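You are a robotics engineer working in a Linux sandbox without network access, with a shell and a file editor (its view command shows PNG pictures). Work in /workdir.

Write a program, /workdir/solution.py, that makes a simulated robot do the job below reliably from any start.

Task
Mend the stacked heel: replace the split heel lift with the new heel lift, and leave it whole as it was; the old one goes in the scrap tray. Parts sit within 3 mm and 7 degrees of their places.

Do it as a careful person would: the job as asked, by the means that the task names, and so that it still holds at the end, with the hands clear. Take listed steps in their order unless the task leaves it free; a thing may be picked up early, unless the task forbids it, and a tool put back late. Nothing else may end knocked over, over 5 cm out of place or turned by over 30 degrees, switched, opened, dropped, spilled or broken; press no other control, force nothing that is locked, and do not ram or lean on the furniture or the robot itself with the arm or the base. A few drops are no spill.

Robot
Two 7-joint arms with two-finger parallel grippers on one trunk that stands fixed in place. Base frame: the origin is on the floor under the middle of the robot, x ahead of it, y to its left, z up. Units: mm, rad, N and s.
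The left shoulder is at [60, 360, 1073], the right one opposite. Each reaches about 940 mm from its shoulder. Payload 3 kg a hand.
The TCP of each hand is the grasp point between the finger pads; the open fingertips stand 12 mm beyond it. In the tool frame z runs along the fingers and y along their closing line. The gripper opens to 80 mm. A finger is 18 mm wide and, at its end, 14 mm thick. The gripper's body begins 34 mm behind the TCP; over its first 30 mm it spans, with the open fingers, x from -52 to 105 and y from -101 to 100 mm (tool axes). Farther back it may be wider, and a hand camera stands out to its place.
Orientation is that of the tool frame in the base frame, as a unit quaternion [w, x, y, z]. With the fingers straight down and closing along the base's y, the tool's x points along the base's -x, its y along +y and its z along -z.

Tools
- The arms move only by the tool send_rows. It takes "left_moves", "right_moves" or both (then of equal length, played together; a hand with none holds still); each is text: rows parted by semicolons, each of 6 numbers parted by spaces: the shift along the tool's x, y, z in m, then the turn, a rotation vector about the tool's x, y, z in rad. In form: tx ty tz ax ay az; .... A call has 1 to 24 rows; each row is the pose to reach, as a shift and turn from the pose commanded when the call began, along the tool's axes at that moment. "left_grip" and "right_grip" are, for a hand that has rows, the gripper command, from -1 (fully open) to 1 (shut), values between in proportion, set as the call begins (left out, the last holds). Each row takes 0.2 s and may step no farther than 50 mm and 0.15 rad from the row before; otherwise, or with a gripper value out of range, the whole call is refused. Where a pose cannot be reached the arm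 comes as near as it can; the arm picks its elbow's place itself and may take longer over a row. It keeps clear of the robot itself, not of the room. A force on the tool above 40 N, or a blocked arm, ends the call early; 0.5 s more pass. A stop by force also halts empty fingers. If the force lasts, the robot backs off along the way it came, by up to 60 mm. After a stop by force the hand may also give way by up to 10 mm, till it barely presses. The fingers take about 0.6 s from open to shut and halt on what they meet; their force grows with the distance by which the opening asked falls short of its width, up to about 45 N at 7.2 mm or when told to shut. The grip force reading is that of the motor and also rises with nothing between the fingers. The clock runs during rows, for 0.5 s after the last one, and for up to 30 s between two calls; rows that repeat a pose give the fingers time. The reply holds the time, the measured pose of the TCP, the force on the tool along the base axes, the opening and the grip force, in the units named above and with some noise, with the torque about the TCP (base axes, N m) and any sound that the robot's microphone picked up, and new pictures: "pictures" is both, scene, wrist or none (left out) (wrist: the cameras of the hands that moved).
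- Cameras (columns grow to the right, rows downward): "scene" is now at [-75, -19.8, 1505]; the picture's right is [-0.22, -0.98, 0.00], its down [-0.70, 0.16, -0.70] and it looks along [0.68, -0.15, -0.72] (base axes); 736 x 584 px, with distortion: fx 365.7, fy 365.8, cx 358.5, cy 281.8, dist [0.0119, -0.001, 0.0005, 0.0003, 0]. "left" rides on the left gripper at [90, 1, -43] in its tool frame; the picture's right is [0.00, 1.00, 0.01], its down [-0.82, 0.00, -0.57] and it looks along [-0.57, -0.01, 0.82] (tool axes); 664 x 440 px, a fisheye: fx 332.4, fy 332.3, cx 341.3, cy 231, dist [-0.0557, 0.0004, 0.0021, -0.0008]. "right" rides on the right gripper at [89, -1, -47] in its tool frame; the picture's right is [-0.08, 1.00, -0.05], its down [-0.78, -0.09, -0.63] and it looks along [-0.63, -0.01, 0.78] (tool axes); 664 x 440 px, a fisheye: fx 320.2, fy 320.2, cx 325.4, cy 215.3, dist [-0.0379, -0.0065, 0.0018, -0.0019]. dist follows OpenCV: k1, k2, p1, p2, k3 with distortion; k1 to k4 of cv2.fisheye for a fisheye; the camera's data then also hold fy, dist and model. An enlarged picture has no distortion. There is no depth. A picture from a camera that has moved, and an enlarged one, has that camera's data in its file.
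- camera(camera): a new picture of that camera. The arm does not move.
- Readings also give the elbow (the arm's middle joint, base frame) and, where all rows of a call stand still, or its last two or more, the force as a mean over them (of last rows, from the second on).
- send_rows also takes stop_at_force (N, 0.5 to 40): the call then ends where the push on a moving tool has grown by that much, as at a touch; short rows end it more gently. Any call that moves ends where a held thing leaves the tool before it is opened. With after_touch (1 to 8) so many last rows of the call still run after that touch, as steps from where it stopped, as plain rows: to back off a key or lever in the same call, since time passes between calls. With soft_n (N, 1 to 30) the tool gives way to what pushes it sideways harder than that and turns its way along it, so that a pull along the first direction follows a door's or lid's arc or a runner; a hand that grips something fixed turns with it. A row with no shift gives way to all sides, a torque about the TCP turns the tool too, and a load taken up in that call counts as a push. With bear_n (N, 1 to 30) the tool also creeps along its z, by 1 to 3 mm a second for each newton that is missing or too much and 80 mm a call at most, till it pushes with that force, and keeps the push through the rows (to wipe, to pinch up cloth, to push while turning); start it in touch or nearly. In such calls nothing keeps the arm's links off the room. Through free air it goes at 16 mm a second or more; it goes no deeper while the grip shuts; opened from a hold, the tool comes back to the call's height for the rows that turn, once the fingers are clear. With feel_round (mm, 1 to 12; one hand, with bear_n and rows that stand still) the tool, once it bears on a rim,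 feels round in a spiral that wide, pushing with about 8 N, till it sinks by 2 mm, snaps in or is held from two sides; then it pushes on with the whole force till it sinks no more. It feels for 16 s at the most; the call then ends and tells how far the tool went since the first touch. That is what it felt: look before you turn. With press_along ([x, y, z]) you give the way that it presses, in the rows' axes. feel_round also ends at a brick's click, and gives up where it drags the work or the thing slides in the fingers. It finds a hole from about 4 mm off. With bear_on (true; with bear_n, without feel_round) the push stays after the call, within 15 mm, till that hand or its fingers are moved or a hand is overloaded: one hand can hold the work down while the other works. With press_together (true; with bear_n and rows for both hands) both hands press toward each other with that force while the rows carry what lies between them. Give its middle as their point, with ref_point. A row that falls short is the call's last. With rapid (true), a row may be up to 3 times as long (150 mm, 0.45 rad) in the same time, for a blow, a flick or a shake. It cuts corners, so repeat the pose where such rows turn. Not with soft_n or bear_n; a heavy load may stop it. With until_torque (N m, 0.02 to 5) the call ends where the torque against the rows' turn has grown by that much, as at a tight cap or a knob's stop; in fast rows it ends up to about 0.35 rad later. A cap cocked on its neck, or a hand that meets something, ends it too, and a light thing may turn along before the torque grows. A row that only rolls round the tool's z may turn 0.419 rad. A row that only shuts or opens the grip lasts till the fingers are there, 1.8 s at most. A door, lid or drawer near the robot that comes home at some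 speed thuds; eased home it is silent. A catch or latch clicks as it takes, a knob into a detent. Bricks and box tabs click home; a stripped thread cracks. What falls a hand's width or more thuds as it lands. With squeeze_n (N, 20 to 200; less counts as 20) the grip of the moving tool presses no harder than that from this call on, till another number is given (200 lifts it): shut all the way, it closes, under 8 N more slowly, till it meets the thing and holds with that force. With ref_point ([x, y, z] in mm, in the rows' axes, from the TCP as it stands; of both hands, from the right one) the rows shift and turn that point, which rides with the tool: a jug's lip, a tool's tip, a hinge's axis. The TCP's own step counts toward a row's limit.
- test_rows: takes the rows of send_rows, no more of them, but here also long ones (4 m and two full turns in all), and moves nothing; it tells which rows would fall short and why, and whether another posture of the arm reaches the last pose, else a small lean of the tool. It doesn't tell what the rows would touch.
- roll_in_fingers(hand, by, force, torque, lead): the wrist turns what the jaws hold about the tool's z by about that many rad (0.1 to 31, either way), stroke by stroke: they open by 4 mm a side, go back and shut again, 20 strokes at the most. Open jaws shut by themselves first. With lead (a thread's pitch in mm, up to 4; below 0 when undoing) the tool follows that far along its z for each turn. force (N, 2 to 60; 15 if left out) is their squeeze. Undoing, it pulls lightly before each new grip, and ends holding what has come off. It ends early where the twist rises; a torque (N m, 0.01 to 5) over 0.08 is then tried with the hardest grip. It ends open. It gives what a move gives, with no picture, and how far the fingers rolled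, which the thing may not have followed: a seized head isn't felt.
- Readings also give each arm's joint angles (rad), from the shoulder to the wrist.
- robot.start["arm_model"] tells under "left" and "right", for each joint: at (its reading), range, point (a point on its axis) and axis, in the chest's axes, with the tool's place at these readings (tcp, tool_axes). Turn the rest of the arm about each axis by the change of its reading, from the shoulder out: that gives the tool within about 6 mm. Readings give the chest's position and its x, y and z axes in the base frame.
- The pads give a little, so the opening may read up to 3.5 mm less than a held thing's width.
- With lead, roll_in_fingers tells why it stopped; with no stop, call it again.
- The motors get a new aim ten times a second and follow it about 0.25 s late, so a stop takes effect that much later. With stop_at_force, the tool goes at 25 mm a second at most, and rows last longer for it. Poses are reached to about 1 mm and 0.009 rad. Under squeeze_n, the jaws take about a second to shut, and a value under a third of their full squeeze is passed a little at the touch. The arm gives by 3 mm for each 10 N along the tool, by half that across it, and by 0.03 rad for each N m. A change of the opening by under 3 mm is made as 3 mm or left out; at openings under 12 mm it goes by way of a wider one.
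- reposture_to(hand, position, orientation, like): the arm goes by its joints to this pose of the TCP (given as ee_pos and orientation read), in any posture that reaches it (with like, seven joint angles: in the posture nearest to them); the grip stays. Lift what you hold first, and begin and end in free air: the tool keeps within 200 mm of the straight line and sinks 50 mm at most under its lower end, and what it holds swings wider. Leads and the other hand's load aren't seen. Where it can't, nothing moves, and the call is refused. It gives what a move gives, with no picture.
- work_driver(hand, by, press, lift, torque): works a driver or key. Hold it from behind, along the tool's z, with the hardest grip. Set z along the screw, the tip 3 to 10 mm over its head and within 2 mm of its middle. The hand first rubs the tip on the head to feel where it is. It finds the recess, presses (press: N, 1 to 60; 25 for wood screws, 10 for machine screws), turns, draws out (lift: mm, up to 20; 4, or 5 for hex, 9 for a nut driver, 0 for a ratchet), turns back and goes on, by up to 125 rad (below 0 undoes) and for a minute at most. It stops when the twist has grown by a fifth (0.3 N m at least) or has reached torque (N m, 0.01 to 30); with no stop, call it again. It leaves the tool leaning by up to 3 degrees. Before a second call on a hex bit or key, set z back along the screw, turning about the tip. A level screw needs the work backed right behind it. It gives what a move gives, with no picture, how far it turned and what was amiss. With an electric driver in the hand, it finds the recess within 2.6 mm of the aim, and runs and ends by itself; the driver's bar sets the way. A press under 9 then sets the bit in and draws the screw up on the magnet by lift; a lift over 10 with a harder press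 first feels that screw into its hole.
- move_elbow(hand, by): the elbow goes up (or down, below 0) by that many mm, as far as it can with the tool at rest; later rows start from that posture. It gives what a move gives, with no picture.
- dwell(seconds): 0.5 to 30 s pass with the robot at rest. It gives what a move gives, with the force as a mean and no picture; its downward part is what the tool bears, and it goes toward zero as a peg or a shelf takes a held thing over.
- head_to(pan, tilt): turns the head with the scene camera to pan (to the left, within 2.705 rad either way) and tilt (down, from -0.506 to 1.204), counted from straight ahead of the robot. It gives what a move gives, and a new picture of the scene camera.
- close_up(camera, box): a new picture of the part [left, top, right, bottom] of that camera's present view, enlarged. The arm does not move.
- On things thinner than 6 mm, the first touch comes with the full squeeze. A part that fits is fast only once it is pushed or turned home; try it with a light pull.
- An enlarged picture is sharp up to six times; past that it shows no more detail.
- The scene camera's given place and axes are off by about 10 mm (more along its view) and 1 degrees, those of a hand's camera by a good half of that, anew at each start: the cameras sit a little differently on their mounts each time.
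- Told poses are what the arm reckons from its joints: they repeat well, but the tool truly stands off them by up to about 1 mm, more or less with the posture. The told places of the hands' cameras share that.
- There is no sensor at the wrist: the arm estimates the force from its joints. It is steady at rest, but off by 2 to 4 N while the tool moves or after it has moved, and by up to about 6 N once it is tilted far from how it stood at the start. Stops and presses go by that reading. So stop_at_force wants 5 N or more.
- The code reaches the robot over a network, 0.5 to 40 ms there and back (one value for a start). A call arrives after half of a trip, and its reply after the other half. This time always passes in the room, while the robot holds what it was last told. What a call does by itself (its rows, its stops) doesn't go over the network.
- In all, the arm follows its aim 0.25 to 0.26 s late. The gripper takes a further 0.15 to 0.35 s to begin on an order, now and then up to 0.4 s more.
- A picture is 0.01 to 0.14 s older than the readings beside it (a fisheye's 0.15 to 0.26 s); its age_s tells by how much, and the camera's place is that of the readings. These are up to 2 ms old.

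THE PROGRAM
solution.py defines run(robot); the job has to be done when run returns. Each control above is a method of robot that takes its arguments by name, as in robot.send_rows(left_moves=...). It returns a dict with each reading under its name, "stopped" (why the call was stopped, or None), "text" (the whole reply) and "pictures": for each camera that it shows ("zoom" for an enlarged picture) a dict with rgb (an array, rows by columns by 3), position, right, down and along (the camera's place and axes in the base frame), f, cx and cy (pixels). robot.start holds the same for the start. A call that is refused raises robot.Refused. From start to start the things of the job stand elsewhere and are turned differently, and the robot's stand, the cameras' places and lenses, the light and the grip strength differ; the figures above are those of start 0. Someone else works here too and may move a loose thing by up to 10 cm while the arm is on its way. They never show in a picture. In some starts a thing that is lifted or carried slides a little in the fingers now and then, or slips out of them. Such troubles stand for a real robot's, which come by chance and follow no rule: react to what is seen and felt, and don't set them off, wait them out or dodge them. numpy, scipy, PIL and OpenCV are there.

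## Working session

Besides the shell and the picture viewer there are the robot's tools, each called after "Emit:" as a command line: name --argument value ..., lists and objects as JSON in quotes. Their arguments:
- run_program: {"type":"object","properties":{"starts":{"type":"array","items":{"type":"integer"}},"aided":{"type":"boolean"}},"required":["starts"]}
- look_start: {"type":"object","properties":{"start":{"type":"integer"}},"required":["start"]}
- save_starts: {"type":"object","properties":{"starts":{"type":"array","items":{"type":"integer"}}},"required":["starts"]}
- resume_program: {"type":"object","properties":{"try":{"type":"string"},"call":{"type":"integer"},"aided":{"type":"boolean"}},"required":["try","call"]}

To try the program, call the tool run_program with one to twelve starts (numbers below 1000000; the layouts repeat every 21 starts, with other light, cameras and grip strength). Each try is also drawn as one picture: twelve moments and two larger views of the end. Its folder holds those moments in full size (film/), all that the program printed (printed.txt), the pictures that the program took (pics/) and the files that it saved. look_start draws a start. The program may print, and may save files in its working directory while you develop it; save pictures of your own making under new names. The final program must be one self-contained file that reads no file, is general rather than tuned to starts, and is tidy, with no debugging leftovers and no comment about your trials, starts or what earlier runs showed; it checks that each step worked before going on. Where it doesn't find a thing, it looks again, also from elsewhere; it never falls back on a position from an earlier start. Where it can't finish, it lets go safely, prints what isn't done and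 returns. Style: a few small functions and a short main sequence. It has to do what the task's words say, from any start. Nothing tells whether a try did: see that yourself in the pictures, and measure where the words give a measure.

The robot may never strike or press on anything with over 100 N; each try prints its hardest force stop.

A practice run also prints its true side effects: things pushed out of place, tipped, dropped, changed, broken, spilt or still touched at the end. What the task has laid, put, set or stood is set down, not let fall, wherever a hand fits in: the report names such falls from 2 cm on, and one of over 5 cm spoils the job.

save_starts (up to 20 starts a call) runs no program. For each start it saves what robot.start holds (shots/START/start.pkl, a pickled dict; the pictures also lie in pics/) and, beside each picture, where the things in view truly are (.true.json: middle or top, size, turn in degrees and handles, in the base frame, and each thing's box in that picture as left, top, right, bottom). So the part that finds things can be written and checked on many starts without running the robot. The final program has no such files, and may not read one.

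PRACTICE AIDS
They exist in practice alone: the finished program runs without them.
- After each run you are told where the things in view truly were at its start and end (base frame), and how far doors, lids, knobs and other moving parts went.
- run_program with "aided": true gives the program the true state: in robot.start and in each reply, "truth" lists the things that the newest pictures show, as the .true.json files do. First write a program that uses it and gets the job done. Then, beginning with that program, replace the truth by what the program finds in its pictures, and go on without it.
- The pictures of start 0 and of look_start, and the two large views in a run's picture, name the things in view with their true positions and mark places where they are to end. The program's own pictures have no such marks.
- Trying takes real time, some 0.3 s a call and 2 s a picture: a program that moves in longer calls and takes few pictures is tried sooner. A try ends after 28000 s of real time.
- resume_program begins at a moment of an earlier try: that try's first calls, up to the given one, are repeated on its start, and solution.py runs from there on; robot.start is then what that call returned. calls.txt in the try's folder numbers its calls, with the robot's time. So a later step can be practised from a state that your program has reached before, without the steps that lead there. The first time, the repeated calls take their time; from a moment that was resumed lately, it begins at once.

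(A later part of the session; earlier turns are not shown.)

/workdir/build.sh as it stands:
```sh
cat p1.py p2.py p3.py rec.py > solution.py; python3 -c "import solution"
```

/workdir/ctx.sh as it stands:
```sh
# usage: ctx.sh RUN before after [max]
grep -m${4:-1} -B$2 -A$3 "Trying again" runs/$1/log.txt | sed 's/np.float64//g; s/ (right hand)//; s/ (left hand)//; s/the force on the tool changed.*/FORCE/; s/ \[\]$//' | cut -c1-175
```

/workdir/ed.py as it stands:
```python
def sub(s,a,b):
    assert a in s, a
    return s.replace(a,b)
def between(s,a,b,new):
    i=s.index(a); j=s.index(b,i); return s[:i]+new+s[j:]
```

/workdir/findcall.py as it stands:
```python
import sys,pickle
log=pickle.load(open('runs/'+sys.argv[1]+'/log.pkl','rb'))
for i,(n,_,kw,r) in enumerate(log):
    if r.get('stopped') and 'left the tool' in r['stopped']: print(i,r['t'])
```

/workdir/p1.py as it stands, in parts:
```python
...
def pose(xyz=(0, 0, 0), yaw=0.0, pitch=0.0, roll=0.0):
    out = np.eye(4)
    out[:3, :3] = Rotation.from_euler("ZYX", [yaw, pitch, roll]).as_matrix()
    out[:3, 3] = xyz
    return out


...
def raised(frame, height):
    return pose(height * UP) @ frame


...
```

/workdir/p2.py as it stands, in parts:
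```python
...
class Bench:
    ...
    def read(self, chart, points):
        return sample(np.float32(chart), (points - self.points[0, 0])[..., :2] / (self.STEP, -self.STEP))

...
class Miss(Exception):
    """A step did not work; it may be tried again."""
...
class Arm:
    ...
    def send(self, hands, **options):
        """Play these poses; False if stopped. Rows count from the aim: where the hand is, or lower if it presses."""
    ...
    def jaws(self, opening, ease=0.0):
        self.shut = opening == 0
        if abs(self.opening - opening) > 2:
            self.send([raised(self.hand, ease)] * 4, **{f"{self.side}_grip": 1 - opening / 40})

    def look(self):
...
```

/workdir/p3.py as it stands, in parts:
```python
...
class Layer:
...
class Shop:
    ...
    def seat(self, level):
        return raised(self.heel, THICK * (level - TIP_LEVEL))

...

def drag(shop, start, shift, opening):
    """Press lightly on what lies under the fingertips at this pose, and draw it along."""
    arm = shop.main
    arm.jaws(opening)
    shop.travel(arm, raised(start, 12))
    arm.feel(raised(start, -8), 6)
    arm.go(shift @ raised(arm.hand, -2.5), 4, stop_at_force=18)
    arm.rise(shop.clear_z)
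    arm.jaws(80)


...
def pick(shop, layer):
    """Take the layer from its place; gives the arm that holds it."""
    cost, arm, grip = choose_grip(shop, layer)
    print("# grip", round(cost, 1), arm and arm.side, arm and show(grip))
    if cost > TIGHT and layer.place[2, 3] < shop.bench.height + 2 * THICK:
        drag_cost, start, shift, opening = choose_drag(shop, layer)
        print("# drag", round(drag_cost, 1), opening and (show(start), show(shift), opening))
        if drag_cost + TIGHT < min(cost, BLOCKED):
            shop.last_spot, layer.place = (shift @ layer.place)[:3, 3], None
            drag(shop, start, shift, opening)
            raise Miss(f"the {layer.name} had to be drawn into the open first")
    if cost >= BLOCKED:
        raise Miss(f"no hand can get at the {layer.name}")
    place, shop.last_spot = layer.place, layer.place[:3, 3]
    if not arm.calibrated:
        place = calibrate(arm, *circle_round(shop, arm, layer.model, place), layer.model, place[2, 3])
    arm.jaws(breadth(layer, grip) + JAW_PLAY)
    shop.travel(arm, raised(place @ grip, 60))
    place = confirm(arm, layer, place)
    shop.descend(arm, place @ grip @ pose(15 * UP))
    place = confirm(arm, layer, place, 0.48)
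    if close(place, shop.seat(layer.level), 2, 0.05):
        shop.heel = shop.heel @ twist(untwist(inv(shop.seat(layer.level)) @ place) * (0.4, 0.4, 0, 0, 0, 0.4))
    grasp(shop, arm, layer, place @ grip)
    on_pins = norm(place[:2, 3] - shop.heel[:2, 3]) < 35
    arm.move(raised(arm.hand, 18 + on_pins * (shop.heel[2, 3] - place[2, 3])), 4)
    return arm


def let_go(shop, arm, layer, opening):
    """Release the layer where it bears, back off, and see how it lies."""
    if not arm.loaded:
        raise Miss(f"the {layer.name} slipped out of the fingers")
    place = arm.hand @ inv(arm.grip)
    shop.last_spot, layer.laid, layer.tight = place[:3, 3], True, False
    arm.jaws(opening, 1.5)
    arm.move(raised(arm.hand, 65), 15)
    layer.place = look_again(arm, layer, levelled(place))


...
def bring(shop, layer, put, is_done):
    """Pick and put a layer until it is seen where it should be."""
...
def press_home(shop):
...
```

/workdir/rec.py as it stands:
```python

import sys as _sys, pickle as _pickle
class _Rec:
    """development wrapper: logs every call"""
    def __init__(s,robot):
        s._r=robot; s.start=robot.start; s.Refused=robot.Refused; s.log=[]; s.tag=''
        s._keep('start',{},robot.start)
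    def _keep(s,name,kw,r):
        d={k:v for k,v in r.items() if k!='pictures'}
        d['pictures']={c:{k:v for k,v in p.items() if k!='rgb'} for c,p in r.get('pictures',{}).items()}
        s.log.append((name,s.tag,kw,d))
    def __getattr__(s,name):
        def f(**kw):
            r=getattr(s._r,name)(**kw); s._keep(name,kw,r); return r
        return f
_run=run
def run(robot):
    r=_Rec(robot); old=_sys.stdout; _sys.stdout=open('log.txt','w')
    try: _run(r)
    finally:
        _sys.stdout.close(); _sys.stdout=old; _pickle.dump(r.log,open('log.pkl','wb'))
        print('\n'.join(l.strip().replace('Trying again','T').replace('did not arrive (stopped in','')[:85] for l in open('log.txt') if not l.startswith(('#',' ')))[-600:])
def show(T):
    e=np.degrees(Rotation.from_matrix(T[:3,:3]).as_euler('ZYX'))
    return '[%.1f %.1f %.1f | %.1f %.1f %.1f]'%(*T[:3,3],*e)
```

```bash
cd /workdir; for i in 1 2 3; do cp p$i.py keep_040_p$i.py; done; cat > f.sh <<'E'
grep -v "^#   fits\|cands" | sed 's/np.float64//g; s/ (right hand)//; s/ (left hand)//; s/the force on the tool changed[^[]*/FORCE /; s/ \[\]$//; s/^# right//; s/^# left/L/; s/stopped in row//' | cut -c1-${1:-160}
E
sh ctx.sh 040_start114 9 2 2 | sh f.sh; grep -B4 -A2 "passed" runs/040_start114/log.txt | sh f.sh; echo; for s in 1011 1012 1013; do grep -B2 -A4 "heard: pop" runs/040_start$s/log.txt | sh f.sh; done
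```

```text
# again lift 3 0.76 [317.0 701.6 853.8 | -1.0 0.0 0.0] 0.46 0.46
L 212.0 [320.0 701.5 856.8 | -1.0 0.0 0.0] -> [319.6 701.5 857.1 | -0.8 0.2 -0.3] [-0.2, 2.1, 0.8] 64.8 0.1 
L 213.7 [319.6 701.5 857.1 | -0.8 0.2 -0.3] -> [319.5 701.4 857.2 | -0.8 0.2 -0.3] [-0.2, 2.2, 0.8] 51.7 34.0 
L 216.5 [319.5 701.4 895.5 | -0.8 0.2 -0.3] -> [319.8 701.2 895.1 | -0.8 0.2 -0.3] [0.1, 1.2, -1.2] 50.2 29.1 
# cost 10.8 of 2226 there is no free spot on the bench
# carry [187, 187, 187, 187, 187, 170, 90, 90, 90, 90, 90, 105, 123, 135, 135, 122, 121, 90, 90]
L 220.6 [111.2 701.6 808.8 | -0.9 0.2 -0.3] -> [111.4 701.9 808.7 | -0.8 0.2 -0.3] [1.9, 1.7, -0.3] 50.2 28.4 
L 223.8 [-105.9 702.0 808.8 | -0.9 0.2 -0.3] -> [-105.9 701.8 809.3 | -0.8 0.5 -0.2] [0.4, 0.6, -0.3] 50.2 29.4 
L 226.1 [-105.9 702.0 767.5 | -0.9 0.2 -0.3] -> [-105.7 702.6 767.7 | -0.8 0.1 -0.3] [-0.4, 0.1, 0.8] 31.6 0.1  6: the held thing left the tool; the command
Trying again: the left hand did not arrive ( 6: the held thing left the tool; the commanded pose is now the measured one)
L 228.4 [-105.7 702.6 767.7 | -0.8 0.1 -0.3] -> [-105.8 702.7 767.8 | -0.8 0.1 -0.3] [-0.3, 0.1, 1.0] 80.1 0.1 
L 231.5 [-105.8 702.7 934.1 | -0.8 0.1 -0.3] -> [-105.3 702.6 934.5 | -0.8 0.1 -0.3] [0.0, 0.2, -0.4] 80.1 0.0 
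--
# in hand rubber tip 0.52 [-14.7 -5.5 5.5 | 25.5 -32.1 -0.6] was [3.2 0.1 3.4 | -0.2 0.2 -0.2]
# cost 14.1 of 1739 there is no free spot on the bench
# carry [187, 187, 187, 187, 187, 170, 90, 90, 90, 90, 90, 126, 126, 135, 135, 126, 126, 102, 90, 90, 90, 179, 179]
L 503.4 [54.8 689.1 844.9 | -1.2 0.1 -0.3] -> [54.2 689.9 845.2 | -1.4 -0.0 -0.1] [0.4, 1.4, -0.5] 46.4 0.1 
L 507.4 [-192.7 677.3 898.4 | -1.3 0.2 -0.2] -> [-191.6 677.6 898.3 | -1.3 0.1 -0.1] [1.4, 0.3, -0.3] 46.4 0.0 
L 513.3 [-192.7 677.3 767.5 | -1.3 0.2 -0.2] -> [-193.2 676.9 767.5 | -1.3 0.1 -0.1] [-0.2, 1.7, 1.8] 46.4 0.1 
# in hand rubber tip 0.48 [-6.6 2.8 8.3 | -18.7 -28.7 -0.2] was [3.2 0.1 3.4 | -0.2 0.2 -0.2]
L 516.2 [-192.7 677.3 744.5 | -1.3 0.2 -0.2] -> [-193.0 677.3 744.9 | -1.3 0.1 -0.1] [-0.5, 0.5, 0.5] 46.4 0.0 
L 518.9 [-192.7 677.3 731.0 | -1.3 0.2 -0.2] -> [-192.8 677.7 731.2 | -1.3 0.6 -0.2] [0.0, 1.4, 2.3] 46.4 0.1 
Trying again: the rubber tip slipped out of the fingers
L 520.8 [-192.8 677.7 731.2 | -1.3 0.6 -0.2] -> [-192.8 677.7 731.2 | -1.3 0.6 -0.1] [-0.4, 0.6, 1.1] 80.1 0.1 
L 524.3 [-192.8 677.7 934.1 | -1.3 0.6 -0.1] -> [-192.5 678.2 933.9 | -1.3 0.6 -0.2] [-0.2, 0.2, 0.2] 80.1 0.1 
L 487.0 [168.1 704.3 747.2 | 43.4 0.0 0.0] -> [168.4 704.4 747.1 | 43.5 0.1 -0.1] [-0.2, 0.7, 0.8] 57.1 0.0 
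# again rubber tip 0.94 [166.9 702.9 729.6 | 43.4 0.0 0.0] -0.04 -0.04
L 489.9 [169.0 705.0 733.0 | 43.4 0.0 0.0] -> [169.2 705.1 733.2 | 43.2 0.2 -0.2] [-1.0, -0.1, 0.5] 57.1 0.0 
L 490.9 [169.2 705.1 733.2 | 43.2 0.2 -0.2] -> [169.1 705.2 733.0 | 43.2 0.2 -0.2] [0.3, -0.1, 0.5] 44.4 34.3  1: the force on the tool passed its limit at 40 
L 492.7 [169.1 705.2 751.0 | 43.2 0.2 -0.2] -> [169.0 704.7 751.0 | 43.2 0.2 -0.2] [-0.4, 0.9, -0.3] 46.4 0.0 
# carry [89, 89, 170, 187, 187, 187, 187, 187, 187, 187]

 142.2 [736.9 -283.1 871.0 | -2.6 0.0 0.0] -> [737.4 -283.3 871.3 | -2.6 -0.2 -0.2] [-0.2, 0.4, 1.7] 65.0 0.0 
 144.0 [737.4 -283.3 871.3 | -2.6 -0.2 -0.2] -> [737.5 -283.7 870.0 | -2.5 0.1 0.3] [-1.2, -2.2, 1.2] 50.5 36.1 
 145.9 [737.5 -283.7 885.0 | -2.5 0.1 0.3] -> [737.8 -282.7 885.9 | -2.1 0.1 0.3] [-0.4, -0.3, -0.1] 50.5 36.3  ['heard: pop']
 148.5 [736.9 -283.1 872.5 | -2.6 0.0 0.0] -> [737.1 -283.3 872.3 | -2.6 -0.1 -0.1] [2.5, -0.5, -0.2] 50.5 35.7 
 149.8 [737.1 -283.3 873.8 | -2.6 -0.1 -0.1] -> [737.1 -283.5 873.5 | -2.6 -0.1 -0.1] [2.5, 0.4, -0.5] 66.7 0.0 
 151.6 [737.1 -283.5 938.5 | -2.6 -0.1 -0.1] -> [736.3 -283.3 938.9 | -2.6 -0.1 -0.1] [0.6, -0.2, -0.7] 66.7 0.1 
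 136.2 [716.9 -313.4 867.2 | 2.4 0.0 0.0] -> [716.9 -313.3 867.8 | 2.5 -0.0 0.1] [-3.3, 2.2, 1.6] 64.8 0.0 
 137.9 [716.9 -313.3 867.8 | 2.5 -0.0 0.1] -> [716.8 -313.9 867.9 | 2.5 0.0 -0.0] [-4.7, -0.4, 2.3] 50.2 40.6 
 139.9 [716.8 -313.9 882.9 | 2.5 0.0 -0.0] -> [716.8 -313.2 882.6 | 2.5 0.0 -0.0] [-2.7, -1.9, -2.3] 50.2 40.5  ['heard: pop']
 142.7 [716.9 -313.4 868.7 | 2.4 0.0 0.0] -> [716.8 -313.7 869.3 | 2.5 -0.0 0.1] [0.0, -0.6, 0.8] 50.2 41.2  11: FORCE
 144.0 [716.8 -313.7 870.8 | 2.5 -0.0 0.1] -> [717.2 -313.9 870.3 | 2.5 -0.0 0.1] [0.2, -0.2, -1.0] 66.1 0.0 
 145.8 [717.2 -313.9 935.3 | 2.5 -0.0 0.1] -> [717.3 -313.7 935.4 | 2.5 -0.0 0.1] [-0.3, 0.7, 0.1] 66.1 0.0 
 137.1 [761.4 -317.7 876.1 | 0.3 0.0 0.0] -> [761.2 -318.2 875.9 | 0.2 0.3 0.2] [0.1, 0.9, 0.7] 64.8 0.1 
 138.8 [761.2 -318.2 875.9 | 0.2 0.3 0.2] -> [761.3 -318.2 875.9 | 0.2 0.3 0.2] [0.5, 1.0, 1.0] 50.4 33.0 
 140.7 [761.3 -318.2 890.9 | 0.2 0.3 0.2] -> [761.2 -318.0 890.6 | 0.2 0.3 0.2] [0.9, 0.8, -1.1] 50.4 32.0  ['heard: pop']
 143.2 [761.4 -317.7 877.6 | 0.3 0.0 0.0] -> [761.4 -317.8 877.7 | 0.2 0.1 -0.1] [0.2, 0.2, 0.3] 50.4 32.7 
 144.6 [761.4 -317.8 879.2 | 0.2 0.1 -0.1] -> [761.2 -317.8 879.2 | 0.2 -0.2 -0.2] [0.6, 1.4, 0.3] 66.2 0.1 
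 146.2 [761.2 -317.8 944.2 | 0.2 -0.2 -0.2] -> [761.9 -317.7 944.5 | 0.2 -0.2 -0.2] [0.2, 1.7, 0.2] 66.2 0.0 
```

```bash
cd /workdir && cat > e3.py <<'E'
from ed import *
s=open('p3.py').read()
s=sub(s,'''(shop.heel[2, 3] - place[2, 3])), 4)
    return arm
''','''(shop.heel[2, 3] - place[2, 3])), 4)
    check_held(arm, layer)
    return arm
''')
s=sub(s,'''    if not arm.loaded:
        raise Miss(f"the {layer.name} slipped out of the fingers")
    place = arm.hand''','''    check_held(arm, layer)
    place = arm.hand''')
s=sub(s,'''def drag(shop,''','''def check_held(arm, layer):
    if not arm.loaded:
        raise Miss(f"the {layer.name} slipped out of the fingers")


def drag(shop,''')
open('p3.py','w').write(s)
s=open('p2.py').read()
s=sub(s,'''        if abs(self.opening - opening) > 2:
            self.send([raised(self.hand, ease)] * 4, **{f"{self.side}_grip": 1 - opening / 40})
''','''        order = {f"{self.side}_grip": 1 - opening / 40}
        if abs(self.opening - opening) > 2 and not self.send([raised(self.hand, ease)] * 4, **order):
            self.send([self.hand] * 4, **order)
''')
open('p2.py','w').write(s)
E
python3 e3.py; grep "# again\|calib" runs/016_start14/log.txt | cut -c1-150 | head -7; python3 findcall.py 016_start14; cat > b14.py <<'E'
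def body(shop):
    l=Layer('rubber tip',4,None,-0.03); shop.layers=[l]+[Layer('l%d'%k,k,shop.seat(k)) for k in (1,2,3)]; shop.last_spot=shop.heel[:3,3]
    bring(shop,l,park,is_parked)
    shop.style=(2,0.15)
    bring(shop,l,stack,is_stacked)
    press_home(shop)
E
python3 harness.py 016_start14 b14.py
```

```text
# calib None [ 1.8874e+00 -4.2790e+00 -5.3275e+00  9.3000e-03  1.0800e-02 -5.0000e-04] [747.0 -250.1 867.6 | -86.5 0.0 0.0] 2.12
# calib None [ 1.8259e+00 -4.8420e+00 -4.6309e+00  9.3000e-03  1.0800e-02 -5.0000e-04] [747.0 -250.1 866.7 | -86.5 0.0 0.0] 2.12
# again new lift 0.89 [635.9 45.4 738.8 | -114.9 0.0 0.0] 0.18 None
# again rubber tip 0.92 [746.8 -250.0 868.1 | -86.5 0.0 0.0] 0.0 None
# again rubber tip 0.89 [746.5 -249.4 868.3 | -86.4 0.0 0.0] 0.0 0.0
# again rubber tip 0.39 [746.3 -251.4 865.2 | -87.2 0.0 0.0] 0.01 0.0
# again rubber tip 0.39 [748.3 -254.1 864.9 | -73.7 23.8 -148.5] 0.01 0.0
49 105.5
```

Emit:
resume_program --try "016_start14" --call 50

```text
start 14: the program ran to its end; ended at 254 s after 68 calls; force stops 0; side effects: none; picture: runs/041_start14/film.png
truly, at the start (base frame, mm): heel lift middle [745.0, -246.0, 820.0], turned -87.0 degrees; new heel lift middle [636.0, 46.0, 730.0], turned -115.0 degrees; heel lift middle [746.0, -248.0, 840.0], turned -87.0 degrees; heel lift middle [746.0, -249.0, 850.0], turned -87.0 degrees; rubber heel tip middle [746.0, -250.0, 860.0], turned -87.0 degrees; split heel lift middle [746.0, -247.0, 830.0], turned -87.0 degrees; heel scrap top [669.0, -601.0, 714.0], turned -77.0 degrees; lift rest middle [636.0, 46.0, 717.0], turned -115.0 degrees; scooter battery middle [841.0, -152.0, 762.0], turned -72.0 degrees; mobile phone middle [826.0, 53.0, 714.0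], turned 16.0 degrees; bobble remover power middle [976.0, 60.0, 787.0], slid to -0.0 (shut 0.0, open 14.0); steamer filler cap middle [1045.0, -18.0, 882.0], turned -54.0 degrees
truly, at the end (base frame, mm): heel lift middle [745.0, -246.0, 820.0], turned -87.0 degrees; new heel lift middle [636.0, 46.0, 730.0], turned -115.0 degrees; heel lift middle [746.0, -248.0, 840.0], turned -87.0 degrees; heel lift middle [746.0, -249.0, 850.0], turned -87.0 degrees; rubber heel tip middle [746.0, -250.0, 860.0], turned -87.0 degrees; split heel lift middle [746.0, -247.0, 830.0], turned -87.0 degrees; heel scrap top [669.0, -601.0, 714.0], turned -77.0 degrees
truly, parts that move: bobble remover power slides from 0 (shut) to 14 (open) mm: -0 at the start, -0 to -0 on the way, -0 at the end; cell charger lid turns from 0 (shut) to 105 (open) degrees: 105 at the start, 105 to 105 on the way, 105 at the end; battery charger switch slides from 0 (shut) to 14 (open) mm: 0 at the start, 0 to 0 on the way, 0 at the end; cordless clothes steamer power slides from 0 (shut) to 14 (open) mm: 0 at the start, 0 to 0 on the way, 0 at the end
```

```bash
cd /workdir && grep -v "^# right\|^# left" runs/041_start14/log.txt | sh f.sh; grep "FORCE\|force on" runs/041_start14/log.txt | sh f.sh; grep "# again" runs/016_start18/log.txt | cut -c1-110 | sed -n '1,30p' | tail -12; cat > b18.py <<'E'
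def body(shop):
    l=Layer('lift 4',3); shop.layers=[l]; shop.last_spot=np.array([578.,-202,730]); l.warmth=0.05
    shop.layers+=[Layer('t',4,pose((620,-225,734),np.radians(-72)),0.)]+[Layer('l%d'%k,k,shop.seat(k)) for k in (1,2)]
    bring(shop,l,stack,is_stacked)
    bring(shop,shop.layers[1],stack,is_stacked)
    press_home(shop)
E
python3 harness.py 016_start18 b18.py
```

```text
# tray 0.54 [670.4 -592.5 737.7 | 104.0 0.0 0.0]
# tray 1.0 [672.7 -603.0 737.7 | 103.3 0.0 0.0]
# tray 1.0 [670.5 -600.6 737.7 | 103.4 0.0 0.0]
# again rubber tip 0.39 [746.3 -250.7 866.0 | -87.8 0.0 0.0] 0.0 -0.03
# again rubber tip 0.37 [742.8 -253.1 874.2 | -77.0 20.1 31.7] 0.01 -0.03
# again rubber tip 0.85 [739.6 -256.0 872.5 | -103.5 5.5 14.9] 0.0 -0.03
# grip 22.0 right [3.0 -0.0 3.0 | 0.0 0.0 -0.0]
# again rubber tip 0.87 [738.4 -256.9 873.0 | -103.4 5.5 15.0] 0.01 -0.03
# again rubber tip 0.86 [738.6 -257.0 872.4 | -103.7 4.2 14.9] 0.0 -0.03
# cost 7.0 of 1128 there is no free spot on the bench
# carry [187, 187, 187, 187, 187, 187, 187, 179, 179]
# in hand rubber tip 0.84 [3.2 -0.1 3.1 | 0.4 0.1 0.4] was [2.8 0.4 2.7 | -0.2 0.1 0.2]
# again rubber tip 0.89 [710.0 -111.6 723.4 | -41.8 0.0 0.0] 0.01 -0.03
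# grip 5.5 right [3.0 -0.0 5.1 | 180.0 17.2 0.0]
# again rubber tip 0.99 [709.5 -111.9 723.0 | -41.8 0.0 0.0] 0.0 -0.03
# again rubber tip 0.98 [709.8 -112.5 722.1 | -41.8 0.0 0.0] 0.0 -0.03
# carry [187, 187, 187, 187, 187, 187, 187, 187, 187]
# in hand rubber tip 0.9 [3.5 0.0 5.6 | 179.9 18.0 0.3] was [2.9 0.3 5.2 | 179.8 17.1 -0.0]
# again rubber tip 0.99 [746.5 -250.1 869.7 | -86.3 0.0 0.0] 0.0 -0.03
# pressed -0.10000000000002274
 216.4 [747.2 -253.6 869.3 | 93.4 18.0 0.3] -> [747.0 -253.4 873.9 | 93.5 17.8 0.5] [0.7, -0.7, -0.4] 46.2 33.7  5: FORCE
 230.5 [746.9 -250.2 864.5 | 93.6 0.0 -0.0] -> [746.1 -249.9 879.8 | 93.2 0.0 0.0] [0.8, -0.2, -2.0] 14.3 0.0  10: FORCE
 233.3 [746.1 -249.9 851.8 | 93.2 0.0 0.0] -> [747.0 -250.3 878.6 | 93.2 0.0 0.0] [0.2, -0.4, 0.3] 14.3 0.0  12: FORCE ['heard: snap']
# again split lift 0.79 [596.8 -596.1 739.3 | 8.1 0.0 0.0] 0.02 0.02
# again new lift 0.91 [705.6 -37.6 749.9 | -119.3 0.0 0.0] 0.17 0.16
# again new lift 0.94 [705.8 -37.8 749.4 | -119.2 0.0 0.0] 0.17 0.16
# again new lift 0.9 [624.0 41.0 734.9 | -146.9 0.0 0.0] 0.15 0.16
# again new lift 0.84 [623.6 42.4 734.4 | -146.9 0.0 0.0] 0.15 0.16
# again new lift 0.89 [623.9 42.7 734.9 | -147.0 0.0 0.0] 0.16 0.16
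# again new lift 0.76 [674.4 -338.0 850.6 | -95.7 0.0 0.0] 0.18 0.16
# again lift 3 0.84 [607.4 -102.9 735.2 | -17.9 0.0 0.0] 0.31 0.37
# again lift 3 0.85 [607.1 -103.2 734.5 | -17.8 0.0 0.0] 0.29 0.37
# again lift 3 0.75 [674.3 -338.1 860.7 | -95.6 0.0 0.0] 0.37 0.37
# again lift 4 0.67 [578.8 -202.6 730.2 | -44.4 -12.3 -174.3] 0.08 0.05
# again lift 4 0.77 [578.4 -202.1 730.0 | -44.3 -11.4 -175.8] 0.09 0.05
```

Emit:
resume_program --try "016_start18" --call 199

```text
start 18: the program ran to its end; ended at 675 s after 103 calls; force stops 0; side effects: none; picture: runs/042_start18/film.png
truly, at the start (base frame, mm): heel lift middle [674.0, -335.0, 834.0], turned -95.0 degrees; new heel lift middle [707.0, -35.0, 743.0], turned -119.0 degrees; heel lift middle [674.0, -337.0, 853.0], turned -95.0 degrees; heel lift middle [674.0, -338.0, 863.0], turned -95.0 degrees; rubber heel tip middle [674.0, -339.0, 874.0], turned -95.0 degrees; split heel lift middle [674.0, -336.0, 844.0], turned -95.0 degrees; heel scrap top [608.0, -590.0, 728.0], turned -112.0 degrees; lift rest middle [707.0, -35.0, 731.0], turned -119.0 degrees; scrap tray middle [608.0, -590.0, 737.0], turned -112.0 degrees; mobile phone middle [803.0, -85.0, 728.0], turned -38.0 degrees
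truly, at the end (base frame, mm): heel lift middle [674.0, -335.0, 834.0], turned -95.0 degrees; new heel lift middle [674.0, -336.0, 844.0], turned -95.0 degrees; heel lift middle [674.0, -338.0, 853.0], turned -95.0 degrees; heel lift middle [674.0, -339.0, 863.0], turned -95.0 degrees; rubber heel tip middle [674.0, -339.0, 874.0], turned -95.0 degrees; split heel lift middle [595.0, -596.0, 733.0], turned 8.0 degrees; heel scrap top [608.0, -590.0, 728.0], turned -112.0 degrees; scrap tray middle [608.0, -590.0, 737.0], turned -112.0 degrees
truly, parts that move: battery charger switch slides from 0 (shut) to 14 (open) mm: 0 at the start, 0 to 0 on the way, 0 at the end; cell charger lid turns from 0 (shut) to 105 (open) degrees: 93.6 at the start, 93.6 to 93.6 on the way, 93.6 at the end; bobble remover power slides from 0 (shut) to 14 (open) mm: -0 at the start, -0 to -0 on the way, -0 at the end; punch lever turns from 0 (shut) to 35 (open) degrees: -0 at the start, -0 to -0 on the way, -0 at the end
```

```bash
cd /workdir && cat build.sh && wc p1.py p2.py p3.py
```

```text
cat p1.py p2.py p3.py rec.py > solution.py; python3 -c "import solution"
  396  2238 17320 p1.py
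  243  1428 12676 p2.py
  783  4391 35872 p3.py
 1422  8057 65868 total
```

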